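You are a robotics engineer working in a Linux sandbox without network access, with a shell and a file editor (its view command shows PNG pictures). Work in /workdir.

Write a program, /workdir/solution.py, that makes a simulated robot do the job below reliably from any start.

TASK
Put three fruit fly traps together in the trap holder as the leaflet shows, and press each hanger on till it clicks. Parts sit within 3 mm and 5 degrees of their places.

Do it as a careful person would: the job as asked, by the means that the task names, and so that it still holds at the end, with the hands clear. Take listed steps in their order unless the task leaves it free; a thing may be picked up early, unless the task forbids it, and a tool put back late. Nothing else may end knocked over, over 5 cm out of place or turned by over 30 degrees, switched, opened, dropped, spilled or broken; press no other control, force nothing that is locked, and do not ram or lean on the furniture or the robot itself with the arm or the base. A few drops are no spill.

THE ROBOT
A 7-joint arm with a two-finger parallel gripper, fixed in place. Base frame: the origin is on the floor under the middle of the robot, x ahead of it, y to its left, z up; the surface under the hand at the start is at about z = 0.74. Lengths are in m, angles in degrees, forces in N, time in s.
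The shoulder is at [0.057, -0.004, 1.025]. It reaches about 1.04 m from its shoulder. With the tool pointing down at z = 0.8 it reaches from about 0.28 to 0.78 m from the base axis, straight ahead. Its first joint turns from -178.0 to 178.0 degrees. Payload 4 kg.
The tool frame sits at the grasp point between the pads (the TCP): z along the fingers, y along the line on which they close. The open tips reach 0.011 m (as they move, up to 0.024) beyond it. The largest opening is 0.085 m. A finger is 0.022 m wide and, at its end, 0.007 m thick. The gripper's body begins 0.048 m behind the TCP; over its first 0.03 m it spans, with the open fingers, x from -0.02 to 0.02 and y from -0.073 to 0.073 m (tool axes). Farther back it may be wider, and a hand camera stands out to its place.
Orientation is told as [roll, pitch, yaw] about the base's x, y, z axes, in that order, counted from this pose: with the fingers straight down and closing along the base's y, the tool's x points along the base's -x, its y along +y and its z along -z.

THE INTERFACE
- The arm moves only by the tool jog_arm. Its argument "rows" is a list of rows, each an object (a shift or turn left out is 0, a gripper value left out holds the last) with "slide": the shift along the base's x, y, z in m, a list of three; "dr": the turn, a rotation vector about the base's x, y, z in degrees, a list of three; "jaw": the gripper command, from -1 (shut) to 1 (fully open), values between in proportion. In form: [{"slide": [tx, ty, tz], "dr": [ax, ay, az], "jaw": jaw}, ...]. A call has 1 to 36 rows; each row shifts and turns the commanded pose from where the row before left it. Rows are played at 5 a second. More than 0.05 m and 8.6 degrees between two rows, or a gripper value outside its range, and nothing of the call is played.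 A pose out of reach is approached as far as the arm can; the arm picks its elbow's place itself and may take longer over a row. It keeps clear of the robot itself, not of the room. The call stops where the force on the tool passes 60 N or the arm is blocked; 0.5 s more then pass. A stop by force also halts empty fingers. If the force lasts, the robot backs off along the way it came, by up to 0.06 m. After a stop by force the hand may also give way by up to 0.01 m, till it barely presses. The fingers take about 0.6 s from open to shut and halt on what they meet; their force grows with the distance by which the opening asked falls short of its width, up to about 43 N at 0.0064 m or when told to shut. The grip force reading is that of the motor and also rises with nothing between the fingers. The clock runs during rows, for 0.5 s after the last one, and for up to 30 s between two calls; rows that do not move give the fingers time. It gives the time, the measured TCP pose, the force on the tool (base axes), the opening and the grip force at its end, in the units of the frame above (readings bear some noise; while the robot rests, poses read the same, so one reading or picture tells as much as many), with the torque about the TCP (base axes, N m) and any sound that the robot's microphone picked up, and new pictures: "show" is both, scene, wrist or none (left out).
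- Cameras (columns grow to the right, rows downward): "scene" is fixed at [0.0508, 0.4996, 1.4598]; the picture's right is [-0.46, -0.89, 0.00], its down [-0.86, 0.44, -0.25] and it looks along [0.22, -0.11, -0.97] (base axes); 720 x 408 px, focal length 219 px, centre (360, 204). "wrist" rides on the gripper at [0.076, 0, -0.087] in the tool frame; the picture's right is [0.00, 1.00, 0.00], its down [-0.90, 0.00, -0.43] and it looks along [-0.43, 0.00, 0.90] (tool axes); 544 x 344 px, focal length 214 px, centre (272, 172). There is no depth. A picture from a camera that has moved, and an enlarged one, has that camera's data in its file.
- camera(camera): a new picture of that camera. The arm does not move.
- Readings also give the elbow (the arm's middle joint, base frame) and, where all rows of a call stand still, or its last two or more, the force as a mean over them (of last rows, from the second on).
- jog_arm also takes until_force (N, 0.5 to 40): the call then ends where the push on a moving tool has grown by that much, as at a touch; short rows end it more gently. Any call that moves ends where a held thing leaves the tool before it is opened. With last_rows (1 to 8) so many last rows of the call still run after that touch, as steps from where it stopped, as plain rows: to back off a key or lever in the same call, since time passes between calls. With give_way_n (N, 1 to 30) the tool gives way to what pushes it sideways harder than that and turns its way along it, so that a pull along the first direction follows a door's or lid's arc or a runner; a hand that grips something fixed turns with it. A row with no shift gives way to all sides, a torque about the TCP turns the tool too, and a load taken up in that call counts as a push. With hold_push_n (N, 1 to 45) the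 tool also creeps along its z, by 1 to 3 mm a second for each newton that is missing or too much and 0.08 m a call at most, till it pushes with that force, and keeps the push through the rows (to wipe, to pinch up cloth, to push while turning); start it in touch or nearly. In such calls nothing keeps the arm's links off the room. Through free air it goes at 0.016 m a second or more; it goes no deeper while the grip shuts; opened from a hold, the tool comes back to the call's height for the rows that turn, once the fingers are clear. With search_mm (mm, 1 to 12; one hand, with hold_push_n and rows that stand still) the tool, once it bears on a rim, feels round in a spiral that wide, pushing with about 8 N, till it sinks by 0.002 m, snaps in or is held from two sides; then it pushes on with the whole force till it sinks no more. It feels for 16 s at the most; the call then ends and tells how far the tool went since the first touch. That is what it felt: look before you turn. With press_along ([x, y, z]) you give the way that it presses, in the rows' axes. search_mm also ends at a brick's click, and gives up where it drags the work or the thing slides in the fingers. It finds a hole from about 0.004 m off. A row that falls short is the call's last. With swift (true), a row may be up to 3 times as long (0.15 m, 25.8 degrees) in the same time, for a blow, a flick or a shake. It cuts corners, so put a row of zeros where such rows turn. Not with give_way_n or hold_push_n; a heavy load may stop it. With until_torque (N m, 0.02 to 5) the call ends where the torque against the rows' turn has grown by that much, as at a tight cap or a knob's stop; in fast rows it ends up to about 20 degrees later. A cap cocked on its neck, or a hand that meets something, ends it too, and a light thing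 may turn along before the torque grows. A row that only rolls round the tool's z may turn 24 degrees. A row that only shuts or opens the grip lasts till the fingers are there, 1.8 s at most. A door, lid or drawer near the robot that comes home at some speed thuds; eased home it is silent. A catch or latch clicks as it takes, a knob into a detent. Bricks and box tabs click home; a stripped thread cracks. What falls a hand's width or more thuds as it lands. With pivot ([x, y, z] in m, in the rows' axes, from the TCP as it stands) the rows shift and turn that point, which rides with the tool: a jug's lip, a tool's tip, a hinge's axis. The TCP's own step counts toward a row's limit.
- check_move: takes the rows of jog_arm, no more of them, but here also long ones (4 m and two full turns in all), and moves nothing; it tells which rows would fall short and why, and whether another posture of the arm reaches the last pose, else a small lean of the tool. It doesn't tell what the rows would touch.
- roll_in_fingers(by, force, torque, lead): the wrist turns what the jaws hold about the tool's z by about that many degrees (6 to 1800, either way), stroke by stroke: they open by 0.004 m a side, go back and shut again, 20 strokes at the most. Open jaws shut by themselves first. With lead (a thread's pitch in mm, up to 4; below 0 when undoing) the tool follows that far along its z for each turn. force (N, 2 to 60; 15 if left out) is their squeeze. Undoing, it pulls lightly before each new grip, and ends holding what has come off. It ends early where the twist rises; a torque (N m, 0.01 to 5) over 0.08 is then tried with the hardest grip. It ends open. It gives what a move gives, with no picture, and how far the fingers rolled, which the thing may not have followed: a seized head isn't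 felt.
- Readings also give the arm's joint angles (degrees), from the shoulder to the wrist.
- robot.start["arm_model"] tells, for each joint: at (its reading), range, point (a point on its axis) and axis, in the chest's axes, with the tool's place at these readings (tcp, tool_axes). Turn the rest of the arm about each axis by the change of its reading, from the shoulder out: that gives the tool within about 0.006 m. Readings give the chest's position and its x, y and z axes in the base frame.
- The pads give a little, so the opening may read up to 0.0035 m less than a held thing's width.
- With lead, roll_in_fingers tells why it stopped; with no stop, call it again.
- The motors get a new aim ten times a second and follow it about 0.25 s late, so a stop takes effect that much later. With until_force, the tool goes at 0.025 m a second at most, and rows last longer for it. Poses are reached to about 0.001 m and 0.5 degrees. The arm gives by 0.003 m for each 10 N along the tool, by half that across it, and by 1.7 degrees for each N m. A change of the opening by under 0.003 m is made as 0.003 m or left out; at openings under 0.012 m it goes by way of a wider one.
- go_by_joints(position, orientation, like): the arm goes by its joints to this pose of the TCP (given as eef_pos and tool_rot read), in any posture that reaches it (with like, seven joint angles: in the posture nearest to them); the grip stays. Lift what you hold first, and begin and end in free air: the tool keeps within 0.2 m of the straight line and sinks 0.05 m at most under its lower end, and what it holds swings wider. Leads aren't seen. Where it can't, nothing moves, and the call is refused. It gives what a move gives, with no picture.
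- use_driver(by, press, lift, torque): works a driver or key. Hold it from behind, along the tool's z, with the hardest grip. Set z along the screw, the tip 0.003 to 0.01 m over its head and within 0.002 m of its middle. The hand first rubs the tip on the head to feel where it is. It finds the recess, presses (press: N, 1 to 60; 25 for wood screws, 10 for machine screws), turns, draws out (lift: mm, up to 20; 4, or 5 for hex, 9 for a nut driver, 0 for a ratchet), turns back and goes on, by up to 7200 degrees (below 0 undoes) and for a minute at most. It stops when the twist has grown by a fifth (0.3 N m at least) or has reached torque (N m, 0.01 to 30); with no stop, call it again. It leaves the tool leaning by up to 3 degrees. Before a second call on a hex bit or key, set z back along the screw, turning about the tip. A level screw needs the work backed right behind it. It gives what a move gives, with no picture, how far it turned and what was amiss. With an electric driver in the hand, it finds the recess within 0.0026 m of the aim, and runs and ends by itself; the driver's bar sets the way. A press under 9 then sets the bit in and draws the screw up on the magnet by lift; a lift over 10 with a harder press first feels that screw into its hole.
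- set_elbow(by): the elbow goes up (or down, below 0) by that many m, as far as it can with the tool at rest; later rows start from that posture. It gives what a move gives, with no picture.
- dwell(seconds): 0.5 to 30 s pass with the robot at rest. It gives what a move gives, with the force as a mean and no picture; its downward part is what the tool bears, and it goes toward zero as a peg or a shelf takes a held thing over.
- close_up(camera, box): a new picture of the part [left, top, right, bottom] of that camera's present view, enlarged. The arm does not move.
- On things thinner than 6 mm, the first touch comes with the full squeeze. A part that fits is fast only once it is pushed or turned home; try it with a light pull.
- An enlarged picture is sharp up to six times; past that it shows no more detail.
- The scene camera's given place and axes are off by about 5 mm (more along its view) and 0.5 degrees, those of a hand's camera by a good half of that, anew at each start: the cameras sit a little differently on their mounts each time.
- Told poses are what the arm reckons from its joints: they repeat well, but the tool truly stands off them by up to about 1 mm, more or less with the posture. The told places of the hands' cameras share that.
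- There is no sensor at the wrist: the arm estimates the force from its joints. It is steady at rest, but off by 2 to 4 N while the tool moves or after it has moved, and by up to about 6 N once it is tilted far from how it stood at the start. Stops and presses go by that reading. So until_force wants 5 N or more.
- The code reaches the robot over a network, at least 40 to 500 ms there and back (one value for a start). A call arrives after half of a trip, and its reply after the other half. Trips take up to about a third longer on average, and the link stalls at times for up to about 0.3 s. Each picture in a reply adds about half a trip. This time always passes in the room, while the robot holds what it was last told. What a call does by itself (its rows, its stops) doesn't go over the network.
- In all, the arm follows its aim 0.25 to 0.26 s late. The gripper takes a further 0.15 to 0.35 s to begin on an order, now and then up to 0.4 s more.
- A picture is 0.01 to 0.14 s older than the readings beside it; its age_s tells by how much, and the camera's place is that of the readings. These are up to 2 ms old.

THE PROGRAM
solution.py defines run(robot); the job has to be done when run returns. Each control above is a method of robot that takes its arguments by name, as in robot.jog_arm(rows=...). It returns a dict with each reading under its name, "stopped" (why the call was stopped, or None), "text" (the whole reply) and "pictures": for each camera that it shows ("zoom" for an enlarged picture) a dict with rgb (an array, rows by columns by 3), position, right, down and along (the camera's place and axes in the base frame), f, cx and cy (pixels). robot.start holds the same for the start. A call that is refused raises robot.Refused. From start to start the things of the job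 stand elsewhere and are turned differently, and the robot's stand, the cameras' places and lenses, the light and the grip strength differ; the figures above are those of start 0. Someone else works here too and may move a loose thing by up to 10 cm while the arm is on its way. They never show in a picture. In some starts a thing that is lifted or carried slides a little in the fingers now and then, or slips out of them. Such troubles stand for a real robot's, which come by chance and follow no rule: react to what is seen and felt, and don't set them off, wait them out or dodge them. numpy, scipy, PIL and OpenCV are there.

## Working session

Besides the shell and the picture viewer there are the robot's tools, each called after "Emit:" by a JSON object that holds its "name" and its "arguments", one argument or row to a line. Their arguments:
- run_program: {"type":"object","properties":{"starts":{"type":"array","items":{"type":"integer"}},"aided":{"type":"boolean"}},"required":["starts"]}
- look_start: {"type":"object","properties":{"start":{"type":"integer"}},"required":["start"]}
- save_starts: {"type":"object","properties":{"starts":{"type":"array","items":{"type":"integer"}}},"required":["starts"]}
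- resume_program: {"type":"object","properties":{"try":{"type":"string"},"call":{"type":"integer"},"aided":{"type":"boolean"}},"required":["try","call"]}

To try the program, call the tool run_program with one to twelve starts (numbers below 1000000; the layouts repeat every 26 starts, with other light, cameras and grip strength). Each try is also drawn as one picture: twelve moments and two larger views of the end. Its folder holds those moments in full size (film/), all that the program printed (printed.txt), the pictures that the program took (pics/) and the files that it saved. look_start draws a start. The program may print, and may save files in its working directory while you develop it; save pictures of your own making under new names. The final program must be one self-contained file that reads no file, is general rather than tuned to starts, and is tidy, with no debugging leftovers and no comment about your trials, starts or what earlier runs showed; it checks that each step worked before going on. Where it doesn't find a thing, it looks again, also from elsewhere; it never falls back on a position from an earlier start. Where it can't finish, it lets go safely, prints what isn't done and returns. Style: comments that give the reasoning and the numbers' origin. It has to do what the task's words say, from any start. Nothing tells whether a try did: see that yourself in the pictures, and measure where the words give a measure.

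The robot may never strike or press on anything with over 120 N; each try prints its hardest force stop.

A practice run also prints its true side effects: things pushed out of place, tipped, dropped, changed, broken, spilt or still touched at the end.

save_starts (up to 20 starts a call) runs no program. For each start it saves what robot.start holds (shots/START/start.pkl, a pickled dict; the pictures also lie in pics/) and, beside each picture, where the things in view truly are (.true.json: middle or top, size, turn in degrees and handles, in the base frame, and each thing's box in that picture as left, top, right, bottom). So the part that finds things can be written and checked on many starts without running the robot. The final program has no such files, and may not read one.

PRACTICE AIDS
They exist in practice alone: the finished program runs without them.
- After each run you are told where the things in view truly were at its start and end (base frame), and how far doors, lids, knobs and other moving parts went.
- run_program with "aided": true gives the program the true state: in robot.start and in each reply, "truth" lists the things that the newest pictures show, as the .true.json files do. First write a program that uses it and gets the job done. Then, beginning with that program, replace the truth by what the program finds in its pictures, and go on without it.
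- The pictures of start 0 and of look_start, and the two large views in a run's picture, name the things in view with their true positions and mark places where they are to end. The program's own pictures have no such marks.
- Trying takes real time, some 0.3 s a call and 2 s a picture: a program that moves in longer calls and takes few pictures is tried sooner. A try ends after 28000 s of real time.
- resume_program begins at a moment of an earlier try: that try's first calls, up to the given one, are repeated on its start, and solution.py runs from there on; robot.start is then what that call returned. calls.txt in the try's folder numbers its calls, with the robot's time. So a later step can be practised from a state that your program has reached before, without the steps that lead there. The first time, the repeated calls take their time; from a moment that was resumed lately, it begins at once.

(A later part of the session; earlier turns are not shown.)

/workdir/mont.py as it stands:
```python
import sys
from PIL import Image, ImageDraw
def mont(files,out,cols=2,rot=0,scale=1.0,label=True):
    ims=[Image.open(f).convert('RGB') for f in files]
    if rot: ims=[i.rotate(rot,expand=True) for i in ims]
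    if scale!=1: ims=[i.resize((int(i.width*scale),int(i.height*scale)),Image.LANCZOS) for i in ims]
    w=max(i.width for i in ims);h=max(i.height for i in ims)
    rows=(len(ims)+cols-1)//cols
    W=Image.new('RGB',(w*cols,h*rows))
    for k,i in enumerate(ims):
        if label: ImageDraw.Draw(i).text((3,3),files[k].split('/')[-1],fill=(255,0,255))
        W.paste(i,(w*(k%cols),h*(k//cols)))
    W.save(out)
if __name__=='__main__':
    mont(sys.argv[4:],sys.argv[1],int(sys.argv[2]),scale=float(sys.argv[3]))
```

```bash
cd /workdir/runs/014_start0 && tail -1 log.txt; tail -1 ../014_start6/log.txt;  sed -n '/take hanger/,$p' log.txt | grep -v "stop=None" | cut -c1-200 | head -48
```

```text
[851] end real 1791 cpu 81
[842] end real 1769 cpu 102
[467] #205 take hanger [ 34.5 -15.7] r0.51
[482]   v47 identify hanger q0.79 at[551.3 150.3] err[-0.7 -1.1  0.4] tilt 90.1/90 yaw -3.3/-97.0
[494] #213 set_down hanger c1.76 p-40 h10.5 i2 take(sw69 l50 r0) leave(sw51 l-40) tilt0 o22.8 q[-24  55 -15 101 -54  48 143]
[500]   v48 gauge hanger found 0.98 moved[-0.3 -0.2 -0.2] err[-0.3  0.6 -0.3] tilt 0.6/1 yaw -119.8/59.0
[507] #220 take hanger [ 40. -20.] r0.51
[511]   v49 identify hanger q0.84 at[558.6  64.8] err[-0.4  0.8  0.4] tilt 0.0/0 yaw 59.1/59.0
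[521] #227 fit hanger c0.49 p0 h2.5 i0 take(sw51 l0 r-0) leave(sw70 l0) tilt0 o22.8 q[ 8 43  1 94 -1 43 53]
[528]   v50 gauge hanger found 0.97 moved[ 0.1 -0.5  0.4] err[-0.5  0.  -0.3] tilt 0.3/0 yaw 134.9/134.0
[528]   v50 fit stem found 0.67 moved[ 0.1 -1.  -0. ] err[-0.6  0.5  0.5] tilt 0.0/0 yaw -44.9/-165.0
[531]    press 14 -> 13.5 F[ 1.3 -1.5 -0.7] o22.8 ['mean force: [1.27, -1.41, -0.57]'] ['mean force', "joints allow a turn about the tool's z of"]
[533]    press 13 -> 12.6 F[ 1.1 -1.   0. ] o22.8 ['mean force: [1.17, -1.09, -0.15]'] ['mean force', "joints allow a turn about the tool's z of"]
[534]    press 12 -> 11.6 F[ 1.1 -1.  -1.1] o22.8 ['mean force: [1.17, -0.93, -0.46]'] ['mean force', "joints allow a turn about the tool's z of"]
[535]    press 11 -> 11.7 F[ 1.2 -1.  -1. ] o22.8 ['mean force: [1.22, -0.94, -0.95]'] ['mean force', "joints allow a turn about the tool's z of"]
[537]    press 10 -> 9.7 F[ 2.4 -1.1 -0.6] o22.8 ['mean force: [2.11, -1.06, -0.68]'] ['mean force', "joints allow a turn about the tool's z of"]
[538]    press 9 -> 8.8 F[ 1.8 -0.8  0.4] o22.8 ['mean force: [1.8, -0.75, 0.3]'] ['mean force', "joints allow a turn about the tool's z of"]
[539]    press 8 -> 7.8 F[ 1.1 -0.3  0.2] o22.8 ['mean force: [1.1, -0.24, 0.15]'] ['mean force', "joints allow a turn about the tool's z of"]
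[540]    press 7 -> 7.1 F[ 0.8  0.1 -0.3] o22.8 ['mean force: [0.78, 0.1, -0.24]'] ['mean force', "joints allow a turn about the tool's z of"]
[542]    press 6 -> 6.0 F[ 0.5 -0.1 -0.3] o22.8 ['mean force: [0.43, -0.01, -0.32]'] ['mean force', "joints allow a turn about the tool's z of"]
[543]    press 5 -> 4.8 F[ 0.5 -0.2 -0.7] o22.8 ['mean force: [0.47, -0.13, -0.58]'] ['mean force', "joints allow a turn about the tool's z of"]
[544]    press 4 -> 3.8 F[ 0.9 -0.1 -1.3] o22.8 ['mean force: [0.71, -0.08, -1.29]'] ['mean force', "joints allow a turn about the tool's z of"]
[546]    press 3 -> 2.8 F[ 1.1  0.2 -1.4] o22.8 ['mean force: [0.99, 0.16, -1.41]'] ['mean force', "joints allow a turn about the tool's z of"]
[547]    press 2 -> 1.8 F[ 0.3  0.6 -1.7] o22.8 ['mean force: [0.45, 0.45, -1.5]'] ['mean force', "joints allow a turn about the tool's z of"]
[548]    press 1 -> 1.4 F[-0.2 -0.2 -0.9] o22.8 ['mean force: [-0.15, 0.33, -0.85]'] ['mean force', "joints allow a turn about the tool's z of"]
[550]    press 0 -> 1.4 F[-0.1  0.1  1.1] o22.8 ['mean force: [-0.16, 0.02, 0.91]'] ['mean force', "joints allow a turn about the tool's z of"]
[551]    press -1 -> 1.3 F[-0.2 -0.1  2.7] o22.8 ['mean force: [-0.2, -0.18, 2.72]'] ['mean force', "joints allow a turn about the tool's z of"]
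[552]    press -2 -> 1.3 F[-0.3 -0.4  4. ] o22.8 ['mean force: [-0.34, -0.53, 3.95]'] ['mean force', "joints allow a turn about the tool's z of"]
[554]    press -3 -> 1.2 F[-0.2 -0.4  5.6] o22.8 ['mean force: [-0.48, -0.75, 5.11]'] ['mean force', "joints allow a turn about the tool's z of"]
[555]    press -4 -> 1.2 F[-0.3 -0.2  7.3] o22.8 ['mean force: [-0.57, -0.65, 7.24]'] ['mean force', "joints allow a turn about the tool's z of"]
[556]    press -5 -> 1.2 F[-0.4 -0.1  8.2] o22.8 ['mean force: [-0.35, -0.17, 8.41]'] ['mean force', "joints allow a turn about the tool's z of"]
[557]    press -6 -> 1.1 F[-0.5 -0.2  9.6] o22.8 ['mean force: [-0.45, -0.29, 9.6]'] ['mean force', "joints allow a turn about the tool's z of"]
[559]    press -7 -> 1.1 F[-0.5 -0.6 10.8] o22.8 ['mean force: [-0.5, -0.55, 10.73]'] ['mean force', "joints allow a turn about the tool's z of"]
[560]    press -8 -> 1.1 F[-0.7 -0.9 12.1] o22.8 ['mean force: [-0.66, -0.91, 12.04]'] ['mean force', "joints allow a turn about the tool's z of"]
[561]    press -9 -> 1.0 F[-0.9 -1.1 13.4] o22.8 ['mean force: [-0.8, -1.28, 13.34]'] ['mean force', "joints allow a turn about the tool's z of"]
[562]    press -10 -> 1.0 F[-0.9 -1.7 14.7] o22.8 ['mean force: [-0.9, -1.59, 14.4]'] ['mean force', "joints allow a turn about the tool's z of"]
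[564]    press -11 -> 1.0 F[-1.  -1.5 14.7] o22.8 ['mean force: [-0.95, -1.57, 14.64]'] ['mean force', "joints allow a turn about the tool's z of"]
[565]    press -12 -> 0.0 F[-1.5 -0.7 16. ] o22.8 ['mean force: [-1.42, -0.63, 15.72]', 'heard: snap'] ['mean force', "joints allow a turn about the tool's z of", 'heard']
[572]   v51 fit hanger found 0.95 moved[ 0.6  0.7 -0.2] err[-0.1  0.3  0.3] tilt 0.0/0 yaw -45.2/134.0
[572] #261 take hanger [ -7.2 -20.3] r0.43
[585]   v52 identify hanger q0.77 at[218.5 377.8] err[-0.8 -0.1  0.5] tilt 90.0/90 yaw 166.4/77.0
[597] #268 set_down hanger c0.36 p90 h9.5 i9 take(sw10 l0 r-0) leave(sw67 l0) tilt90 o22.8 q[ 63  36  -7 110   7  34   4]
[601]   v53 gauge hanger found 0.85 moved[ 0.4 -0.9  0.2] err[-0.3 -0.1  0.2] tilt 90.1/90 yaw -124.8/-125.0
[608] #274 take hanger [ -8.3 -20.1] r0.44
[622]   v54 identify hanger q0.71 at[226.8 394.2] err[-0.7  1.5 -0.6] tilt 90.0/90 yaw -134.7/-135.0
[633] #281 set_down hanger c1.87 p-40 h10.5 i2 take(sw-115 l50 r0) leave(sw-69 l-40) tilt0 o22.3 q[ 100   62   16   77   21   80 -143]
[639]   v55 gauge hanger found 0.89 moved[-0.7  0.3 -0.3] err[-0.2  0.6  1.1] tilt 0.3/0 yaw 164.3/-27.0
[646] #288 take hanger [  2. -22.] r0.39
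[651]   v56 identify hanger q0.79 at[275.4 319.7] err[-0.6  0.7  0.4] tilt 0.0/0 yaw 151.5/-27.0
[661] #295 fit hanger c0.58 p0 h2.5 i0 take(sw-85 l0 r-0) leave(sw-99 l0) tilt0 o22.8 q[ 61  33   7 118  -8  29 -76]
```

```bash
cd /workdir/runs/014_start5 && grep -v "stop=None" log.txt | sed -n '/take bowl \[-37/,$p' | grep -v "identify \(hanger\|dome\|cage\|plug\)" | cut -c1-220 | head -40; grep -v "^chest\|^moment\|^elbow" texts.txt | head -40; cd ../014_start8;  grep -v "^chest\|^moment\|^elbow" texts.txt | head -40; tail -8 dev.txt | cut -c1-200; grep -B3 -A3 "stop=stop" log.txt | cut -c1-200
```

```text
[216] #86 take bowl [-37.4   4.6] r0.73
[236]   v33 identify bowl q0.76 at[185.1 713.1] err[0.1 0.1 0.1] tilt 0.0/0 yaw 0.0/159.0
[247] #93 fit bowl c0.44 p10 h104.5 i0 take(sw-5 l10 r-0) leave(sw-5 l10) tilt0 o10.1 q[ 77  60 -12  38  12  73 -10]
[247]   #94 {} n30 stop=stopped in row 29: the force on the tool passed its limit at 67 N (the readings are from after the stop); the commanded pose is now the measured one z960.7 F[-1.8 -1.1  5.6] o10.1 
[259] #96 survey 
[286]   v37 identify bowl q0.41 at[445.2 450.8] err[ 28.2  32.8 -11.5] tilt 0.0/0 yaw 0.0/-169.0
[305]   v40 identify bowl q0.20 at[419.2 435.8] err[ 58.9  50.5 -30.5] tilt 90.0/0 yaw 30.4/-167.0
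[332]   v43 identify bowl q0.43 at[560.1 459.4] err[-23.9 -20.6  12.5] tilt 0.0/67 yaw 0.0/-59.0
[353]   v47 identify bowl q0.59 at[534.2 448.6] err[ 0.3 -0.5  1. ] tilt 65.8/67 yaw 31.6/-59.0
[381]   v50 identify bowl q0.65 at[535.5 446.3] err[ 0.9 -1.6  1. ] tilt 65.8/67 yaw 33.0/-59.0
[381] Traceback (most recent call last):
  File "solution.py", line 1592, in run
    try: _run(Spy(robot))
         ~~~~^^^^^^^^^^^^
  File "solution.py", line 1518, in run
    Job(robot).do()
    ~~~~~~~~~~~~~^^
  File "solution.py", line 1329, in do
    self.persist(self.add, shape, ring)
    ~~~~~~~~~~~~^^^^^^^^^^^^^^^^^^^^^^^
  File "solution.py", line 1334, in persist
    return step(*arguments)
  File "solution.py", line 1402, in add
    raise Failure(f'the hand cannot get at a {shape.name}')
<run_path>.Failure: the hand cannot get at a bowl

[381] end real 725 cpu 122
45 time_s: 114.4
eef_pos: [0.4171, 0.4171, 0.9396]
tool_rot: [0.1, -0.2, -164.8]
force: [-1.8, -0.6, 1.2]
opening: 0.0019
grip_force: 0.1
joint angles: [48.9, 37.4, -0.6, 73.0, 0.3, 69.8, -34.3]
joints allow a turn about the tool's z of: [180.0, -240.0]
stopped in row 12: the held thing left the tool; the commanded pose is now the measured one
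94 time_s: 254.2
eef_pos: [0.4237, 0.4242, 0.9607]
tool_rot: [0.1, 11.9, -135.0]
force: [-1.8, -1.1, 5.6]
opening: 0.0101
grip_force: 18.1
joint angles: [45.0, 30.0, -7.7, 84.0, 6.4, 54.5, -9.5]
joints allow a turn about the tool's z of: [210.0, -220.0]
stops so far: 1, the hardest at 67 N
stopped in row 29: the force on the tool passed its limit at 67 N (the readings are from after the stop); the commanded pose is now the measured one
167 time_s: 392.1
eef_pos: [0.2053, 0.6618, 0.9523]
tool_rot: [-0.1, 0.2, -90.2]
force: [-0.7, 1.5, 0.2]
opening: 0.026
grip_force: 0.1
joint angles: [75.4, 60.1, -10.1, 25.7, 8.6, 94.4, 10.0]
joints allow a turn about the tool's z of: [190.0, -170.0]
heard: thud
stopped in row 8: the held thing left the tool; the commanded pose is now the measured one
170 time_s: 397.0
eef_pos: [0.2047, 0.6612, 1.0061]
tool_rot: [-0.1, 0.3, -90.1]
force: [-0.8, 0.8, -1.0]
opening: 0.046
grip_force: 0.1
joint angles: [77.4, 66.2, -9.0, 1.5, 8.8, 112.0, 12.2]
out of reach, approached as far as the arm can: row 1 (row 1: joint 4 at its end (1 is at the shoulder); short by 0.008 m and 0.0 degrees)
joints allow a turn about the tool's z of: [180.0, -160.0]
163 2 {} None [-0.2 -0.1 -0.4] [-0.1  0.1 -0.2] 0.11 [ 74  63 -10  41   9  77   9]
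164 15 {'until_force': 7.0} None [-0.  -0.8 -0.8] [-0.1  0.1 -0.2] 0.11 [ 74  66 -10  44   9  70   8]
165 5 {} None [-0.  -0.9 -0.7] [-0.1  0.1 -0.2] -0.39 [ 74  66 -10  44   9  70   8]
166 6 {} None [-0.2  0.   0.2] [-0.1  0.1 -0.2] -0.39 [ 74  65 -10  43   9  73   8]
167 28 {} stopped in row 8: the held thing left the tool; the commanded pose is now the measured one [-251.5  318.5   17.3] [ 0.2  0.  29.7] -0.39 [ 75  60 -10  26   9  94  10]
168 5 {} None [-0.4  0.1 -0.4] [-0.1  0.  -0. ] 0.08 [ 76  60 -10  26   9  94  10]
169 5 {} None [-0.5 -0.6 -0.9] [-0.   0.   0.1] 0.08 [ 77  65  -9   5   9 110  12]
170 22 {} out of reach [322.9 177.  -53.9] [   0.1    0.4 -109.9] 0.08 [ 77  66  -9   2   9 112  12]
[380]   v37 identify plug q0.91 at[205.1 662.3] err[ 0.1  0.3 -0.1] tilt 0.0/0 yaw 0.0/107.0
[382]   #164 {'until_force': 7.0} n15 stop=None z779.1 F[-0.9  0.6  0.5] o46.8 
[390] #166 fit plug c0.38 p0 h16.5 i0 take(sw12 l0 r-0) leave(sw18 l0) tilt0 o32.0 q[ 74  65 -10  43   9  73   8]
[390]   #167 {} n28 stop=stopped in row 8: the held thing left the tool; the commanded pose is now the measured one z952.3 F[-0.7  1.5  0.2] o26.0 {'heard': 'thud'}
[396] #169 survey 
[396]   #170 {} n22 stop=None z1006.1 F[-0.8  0.8 -1. ] o46.0 
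[397] Traceback (most recent call last):
```

```bash
cd /workdir/runs && grep -h "snap" 014_start0/log.txt 014_start6/log.txt | grep press | cut -c1-70; grep -h "gauge" 014_start*/log.txt | awk '{print $4,$6}' | sort | awk '{a[$1]=a[$1]" "$2} END{for(k in a)print k,a[k]}'; grep -h " fit .* found" 014_start*/log.txt | awk '{print $4,$6}' | sort | awk '{a[$1]=a[$1]" "$2} END{for(k in a)print k,a[k]}'; cd 014_start0; python3 /workdir/mont.py /workdir/m1.png 3 0.75 o042.jpg o043.jpg o048.jpg o050.jpg o051.jpg ../014_start5/o047.jpg
```

```text
[565]    press -12 -> 0.0 F[-1.5 -0.7 16. ] o22.8 ['mean force: [-1.42
[703]    press -12 -> -0.3 F[-2.2 -1.6 14.9] o22.8 ['mean force: [-2.2
[842]    press -10 -> -0.2 F[-2.3 -1.9 13.4] o22.8 ['mean force: [-2.1
[576]    press -10 -> -0.6 F[-1.3  0.7 14.5] o22.7 ['mean force: [-1.3
[712]    press -9 -> -0.7 F[-1.3 -1.9 15.7] o22.7 ['mean force: [-1.39
[834]    press -9 -> -1.0 F[-2.8 -2.2 14.3] o22.7 ['mean force: [-3.27
hanger  0.79 0.85 0.85 0.86 0.88 0.88 0.89 0.89 0.91 0.92 0.92 0.95 0.95 0.95 0.95 0.97 0.98
dome  0.71 0.79 0.80 0.84 0.84 0.86
cage  0.84 0.93 0.94 0.94 0.94 0.96 0.96 0.97 0.98
bowl  0.47 0.70 0.75 0.76 0.77 0.77 0.77 0.78 0.79 0.80
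plug  0.95 0.95 0.95 0.96 0.96 0.97 0.97 0.98
hanger  0.95 0.96 0.97 0.97 0.98 0.98
dome  0.62 0.63 0.64 0.69 0.70 0.71
cage  0.89 0.92 0.92 0.94 0.94 0.95 0.96 0.96 0.97
bowl  0.67 0.71 0.71 0.71 0.73 0.74 0.75 0.76 0.76 0.76
plug  0.87 0.87 0.87 0.88 0.88 0.89 0.89 0.91
stem  0.58 0.67 0.68 0.69 0.74 0.79 0.82 0.82 0.82 0.82 0.83 0.83 0.85 0.86 0.89 0.90 0.90 0.92 0.92 0.92 0.93 0.93 0.93 0.93 0.93 0.94 0.94 0.97 0.99
```

View /workdir/m1.png

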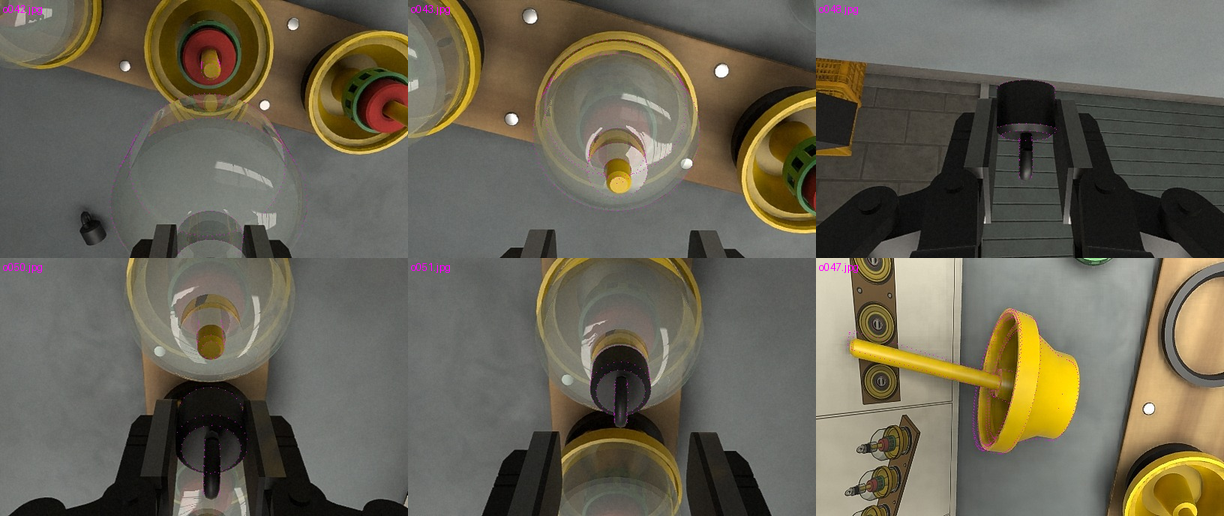

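```bash
cd /workdir && wc -l src/*.py dev/hook.py && cat src/a_geom.py src/b_shapes.py
```

```text
  137 src/a_geom.py
  175 src/b_shapes.py
  169 src/c_view.py
  245 src/d_find.py
  141 src/e_arm.py
  281 src/f_plan.py
  159 src/g_eyes.py
  211 src/h_job.py
   94 dev/hook.py
 1612 total
"""Put three fruit fly traps together in the trap holder.

The leaflet's order is: the three bowls into the rings, then onto each bowl's
stem a lure cage (open side up), a lure plug, a dome and last a hanger, whose
eye lies along the holder and which is pressed on till it clicks.

Everything is found with the wrist camera, by fitting the outlines of the
parts to the edges in its pictures.  Lengths are in m and angles in degrees
unless a name or comment says otherwise.
"""
import functools
import itertools
import math
from dataclasses import dataclass, replace

import cv2
import numpy as np
from scipy.optimize import least_squares
from scipy.spatial import ConvexHull, cKDTree
from scipy.spatial.transform import Rotation

MM = 1e-3
UP = np.array([0.0, 0.0, 1.0])
TABLE = 0.74                    # height of the table top, from the task


class Failure(Exception):
    """A step that could not be done."""


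class Mishap(Exception):
    """Something went otherwise than planned; after a fresh look the step can be tried anew."""


# ---------------------------------------------------------------- geometry

def unit(v):
    return v / np.maximum(np.linalg.norm(v, axis=-1, keepdims=True), 1e-12)


def turn(axis, angle):
    """Rotation matrix about 'x', 'y' or 'z'."""
    i, j = {'x': (1, 2), 'y': (2, 0), 'z': (0, 1)}[axis]
    matrix, cos, sin = np.eye(3), math.cos(math.radians(angle)), math.sin(math.radians(angle))
    matrix[i, i], matrix[i, j], matrix[j, i], matrix[j, j] = cos, -sin, sin, cos
    return matrix


def rotvec(vector):
    """Rotation matrix of a rotation vector in radians."""
    return Rotation.from_rotvec(vector).as_matrix()


def wrap(angle, period=360.0):
    return (angle + period / 2) % period - period / 2


def bearing(v):
    return math.degrees(math.atan2(v[1], v[0]))


def level(angle):
    """Level unit vector with this bearing."""
    return turn('z', angle)[:, 0]


def apart(a, b):
    """Distance of two points seen from above."""
    return math.hypot(a[0] - b[0], a[1] - b[1])


def at_height(point, z):
    return np.array([point[0], point[1], z])


@dataclass(frozen=True)
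class Frame:
    """A rigid placement: an origin, and axes as the columns of a matrix."""
    origin: np.ndarray
    axes: np.ndarray

    def out(self, points):
        return np.asarray(points) @ self.axes.T + self.origin

    def into(self, points):
        return (np.asarray(points) - self.origin) @ self.axes

    def __matmul__(self, other):
        return Frame(self.out(other.origin), self.axes @ other.axes)

    def inverse(self):
        return Frame(-self.origin @ self.axes, self.axes.T)

    def shifted(self, by):
        return Frame(self.origin + by, self.axes)

    @property
    def axis(self):
        return self.axes[:, 2]

    @property
    def tilt(self):
        return float(np.degrees(np.arccos(np.clip(self.axes[2, 2], -1, 1))))


ORIGIN = Frame(np.zeros(3), np.eye(3))


@dataclass(frozen=True)
class Pose:
    """A pose of the hand.

    heading: bearing of the camera's side of the hand (the tool's x);
    lean:    the fingers point toward the heading by this much;
    roll:    the fingers point to the left of the heading by this much.
    """
    tcp: np.ndarray
    heading: float
    lean: float = 0.0
    roll: float = 0.0

    def frame(self):
        axes = turn('z', self.heading) @ turn('x', self.roll) @ turn('y', -self.lean)
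        return Frame(self.tcp, axes * [1, -1, -1])

    @staticmethod
    def of(frame):
        x, y, z = frame.axes.T
        return Pose(frame.origin, bearing(y) + 90, bearing([-z[2], x[2]]), -math.degrees(math.asin(y[2])))

    def shifted(self, by):
        return replace(self, tcp=self.tcp + by)

    def at(self, z):
        return replace(self, tcp=at_height(self.tcp, z))


# ---------------------------------------------------------------- the parts

class Shape:
    """A turned part.  Its own frame has the origin in the middle of its foot, z up.

    profile: (radius, height) corners in mm, round the section, outside first;
    hidden:  corners that show no edge worth fitting;
    bulk:    (radius, from, to) cylinders in mm that enclose it, for clearances;
    band:    (width, from, to) in mm of the straight stretch by which it is gripped;
    clear:   its far edges show through it;
    inverts: it can stand on its head and is then the wrong way round.
    """
    GRID = 5000                 # cells a metre of the section's bitmap

    def __init__(self, name, profile, bulk, band=(0, 0, 0), hidden=(), clear=False, inverts=False):
        self.name, self.hidden, self.clear, self.inverts = name, hidden, clear, inverts
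        self.width, *self.band = np.array(band) * MM
        self.profile = np.array(profile, float) * MM
        self.bulk = np.array(bulk, float) * MM
        self.radius, self.height = self.bulk[:, 0].max(), self.bulk[:, 2].max()
        size = (self.profile.max(axis=0) * self.GRID).astype(int) + 4
        section = np.zeros(size[::-1], np.uint8)
        corners = np.round((self.profile * self.GRID + [0, 1]) * 16).astype(np.int32)
        cv2.fillPoly(section, [corners], 1, shift=4)
        self.section = cv2.erode(section, np.ones((3, 3), np.uint8)) > 0
        walls = [(r, z) for r, low, high in self.bulk
                 for z in np.linspace(low, high, int((high - low) / (12 * MM)) + 2)]
        tops = [(inner, high) for r, _, high in self.bulk for inner in np.arange(r - 10 * MM, 0, -10 * MM)]
        self.surface = np.concatenate([self.circle(r, z, 8 * MM)[0] for r, z in walls + tops])

    @staticmethod
    def circle(radius, height, spacing):
        a = np.linspace(0, 2 * np.pi, max(12, int(2 * np.pi * radius / spacing)), endpoint=False)
        cos, sin = np.cos(a), np.sin(a)
        return np.c_[radius * cos, radius * sin, height + 0 * a], np.c_[-sin, cos, 0 * a]

    def contours(self, eye, spacing):
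        """(points, tangents) of the corner circles and of the walls' outlines."""
        lines = [self.circle(r, z, spacing) for i, (r, z) in enumerate(self.profile)
                 if r > 0 and i not in self.hidden]
        for (r0, z0), (r1, z1) in zip(self.profile, self.profile[1:]):
            if r0 == 0 or z1 - z0 < 3 * MM:
                continue
            grazing = (r0 + (eye[2] - z0) * (r1 - r0) / (z1 - z0)) / max(np.hypot(*eye[:2]), 1e-6)
            if abs(grazing) >= 1:
                continue
            count = int((z1 - z0) / spacing) + 1
            for side in (-1, 1):
                outward = level(bearing(eye) + side * np.degrees(np.arccos(grazing)))
                run = outward * (r1 - r0) + UP * (z1 - z0)
                points = outward * r0 + UP * z0 + (np.arange(count)[:, None] + 0.5) / count * run
                lines.append((points, np.tile(unit(run), (count, 1))))
        return lines

    def edges(self, eye, spacing=1.5 * MM):
        """Points and tangents of the edges that can be seen from eye (own frame)."""
        points, tangents = (np.concatenate(column) for column in zip(*self.contours(eye, spacing)))
        if self.clear:
            return points, tangents
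        steps = np.r_[np.arange(0.8, 10, 0.7), np.arange(10, 2.2 * self.radius / MM, 1.5)] * MM
        rays = points[:, None] + steps[None, :, None] * unit(eye - points)[:, None]
        rows = np.clip(np.round(rays[..., 2] * self.GRID + 1).astype(int), 0, self.section.shape[0] - 1)
        columns = np.minimum(np.round(np.hypot(rays[..., 0], rays[..., 1]) * self.GRID).astype(int),
                             self.section.shape[1] - 1)
        seen = ~self.section[rows, columns].any(axis=1)
        return points[seen], tangents[seen]

    def convex_pieces(self):
        """Point sets whose convex hulls together make up the part's silhouette."""
        top = int(np.argmax(self.profile[:, 1]))
        rings = [self.circle(r, z, 5 * MM)[0] for r, z in self.profile[:top + 1]]
        return [np.r_[a, b] for a, b in zip(rings, rings[1:])]

    def distance(self, points):
        """Distance of points (own frame) from the enclosing cylinders."""
        across, along = np.hypot(points[..., 0], points[..., 1]), points[..., 2]
        return np.min([np.hypot(np.maximum(across - r, 0), np.maximum(np.maximum(low - along, along - high), 0))
                       for r, low, high in self.bulk], axis=0)

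    def rests(self):
        """(tilt of the axis, height of the foot's middle) for each way it can lie on a table."""
        corners = np.r_[self.profile, self.profile * [-1, 1]]
        hull = ConvexHull(corners)
        faces = [(round(math.degrees(math.acos(-nz)), 1), -offset)
                 for (nr, nz, offset), (i, j) in zip(hull.equations, hull.simplices)
                 if nr > -1e-6 and np.linalg.norm(corners[i] - corners[j]) > 11.5 * MM]
        return [face for face in faces if face[0] < 180 or self.inverts]


class HangerShape(Shape):
    """The hanger's cap with its eye, a wire ring in the part's xz plane."""
    EYE_HEIGHT, EYE_RADIUS, WIRE = 26 * MM, 7 * MM, 2.2 * MM

    def wire(self, spacing):
        ring, along = self.circle(self.EYE_RADIUS, 0, spacing)
        return ring[:, [0, 2, 1]] + self.EYE_HEIGHT * UP, along[:, [0, 2, 1]]

    def contours(self, eye, spacing):
        middle, along = self.wire(spacing)
        across = unit(np.cross(along, eye - middle))
        points = np.r_[middle + self.WIRE * across, middle - self.WIRE * across]
        # Seen nearly edge on, one half of the ring hides the other's outline.
        sight = unit(eye - points)
        gaps = np.linalg.norm(np.cross(self.wire(0.5 * MM)[0][None] - points[:, None], sight[:, None]), axis=2)
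        free = gaps.min(axis=1) > 0.9 * self.WIRE
        return super().contours(eye, spacing) + [(points[free], np.r_[along, along][free])]

    def convex_pieces(self):
        middle, _ = self.wire(3 * MM)
        ball = unit(np.array([v for v in itertools.product((-1, 0, 1), repeat=3) if any(v)])) * self.WIRE
        return super().convex_pieces() + [np.r_[a + ball, b + ball] for a, b in zip(middle, np.roll(middle, 1, 0))]


# Profiles measured in enlarged wrist pictures, to about 0.3 mm.
BOWL = Shape('bowl', [(0, 0), (29.3, 0), (30, 11), (39, 36), (45.5, 36), (45.5, 48), (43.7, 48), (41.7, 46),
                      (41.7, 39), (36.5, 39), (27, 4), (15, 4), (9, 46), (5, 46), (5, 127), (3.5, 129), (0, 129)],
             bulk=[(33, 0, 20), (45.5, 20, 48), (5, 48, 129)], band=(10, 95, 127), hidden=(2, 3))
CAGE = Shape('cage', [(5.7, 0), (21, 0), (21, 23), (19, 23), (17.7, 21.7), (17.7, 4), (5.7, 4)],
             bulk=[(21, 0, 23)], band=(42, 0, 23), inverts=True)
PLUG = Shape('plug', [(6.1, 0), (15, 0), (16.5, 1.5), (16.5, 30.5), (15, 32), (7.8, 32), (6.1, 30.5)],
             bulk=[(16.5, 0, 32)], band=(33, 1, 31))
DOME = Shape('dome', [(41, 0), (41, 42.5), (33, 54), (12.5, 61.5), (12.5, 79), (5.8, 79)],
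             bulk=[(41, 0, 46), (35, 46, 54), (25, 54, 61), (12.5, 61, 79)], band=(25, 62, 79),
             hidden=(2,), clear=True, inverts=True)
HANGER = HangerShape('hanger', [(5.5, 0), (11.5, 0), (11.5, 16), (9.2, 18), (0, 18), (0, 12), (5.5, 12)],
                     bulk=[(11.5, 0, 18), (9, 18, 35)], band=(23, 0, 16))
# A ring of the holder, with heights above the table; only its flat top is fitted.
RING = Shape('ring', [(39, 22), (39, 23), (33.9, 23)], bulk=[(39, 0, 23)], hidden=(0,), clear=True)
# The top 30 mm of a bowl's stem, in the bowl's frame.
STEM = Shape('stem', [(5, 99), (5, 127), (3.5, 129), (0, 129), (0, 99)], bulk=[(5, 99, 129)], hidden=(0,))
RING_PITCH = 0.125
BOARD = np.array([0.175, 0.048, 0.012])     # half length, half width, thickness
# The leaflet is an A3 sheet on a stand, leaning back.
LEAFLET_HALF_WIDTH, LEAFLET_HEIGHT, LEAFLET_LEAN = 0.21, 0.265, 25.0

ORDER = (BOWL, CAGE, PLUG, DOME, HANGER)    # the leaflet's steps 2 to 6
# Height of each part's foot above the bowl's foot in the finished trap: the cage
# sits on the cone, the plug on the cage's floor, the dome on the bowl's ledge
# and the hanger on the dome's neck.
SEAT = {BOWL: 0.0, CAGE: 46 * MM, PLUG: 50 * MM, DOME: 39 * MM, HANGER: 118 * MM}
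# The stem's top meets the palm, or the cage's rim the tips, unless these two are gripped by their
# top 8 mm only.  So they are gripped deeper and left to slide down the stem by this much at most.
SLIDE = {CAGE: 5 * MM, PLUG: 5 * MM}


# ---------------------------------------------------------------- the hand

FULL_OPENING = 0.085
BOXES_IN_VIEW = 11              # the fingers' boxes and the palm come before the camera


def tip_reach(opening):
    """How far the tips stand beyond the TCP: they swing on 57 mm links (11 mm open, 24 mm shut)."""
    return np.sqrt(0.0572 ** 2 - (opening / 2 - 0.0055) ** 2) - 0.0326


@functools.lru_cache(maxsize=64)
def hand_boxes(opening):
    """The hand as (low, high) boxes in the tool frame, from its data and a side view."""
    tip, pad = tip_reach(opening), opening / 2
    finger = [((-0.011, pad, tip - 0.008), (0.011, pad + 0.008, tip)),
              ((-0.011, pad, tip - 0.038), (0.011, pad + 0.014, tip - 0.008)),
              ((-0.016, pad, tip - 0.046), (0.016, pad + 0.018, tip - 0.038)),
              ((-0.020, max(pad - 0.005, 0.004), tip - 0.070), (0.020, pad + 0.036, tip - 0.046)),
              ((-0.020, 0.0, -0.105), (0.020, 0.071, tip - 0.070))]
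    mirrored = [((a[0], -b[1], a[2]), (b[0], -a[1], b[2])) for a, b in finger]
    body = [((-0.020, -0.030, -0.105), (0.020, 0.030, -0.048)),     # palm
            ((-0.038, -0.038, -0.20), (0.038, 0.038, -0.105)),      # the gripper's motor
            ((-0.050, -0.050, -0.36), (0.050, 0.050, -0.20)),       # wrist
            ((0.062, -0.014, -0.120), (0.097, 0.014, -0.086)),      # camera
            ((-0.055, -0.018, -0.124), (-0.03, 0.018, -0.086)),     # block opposite the camera
            ((0.03, -0.048, -0.172), (0.078, 0.048, -0.138))]       # sensor bar behind the camera
    return np.array(finger + mirrored + body)
```

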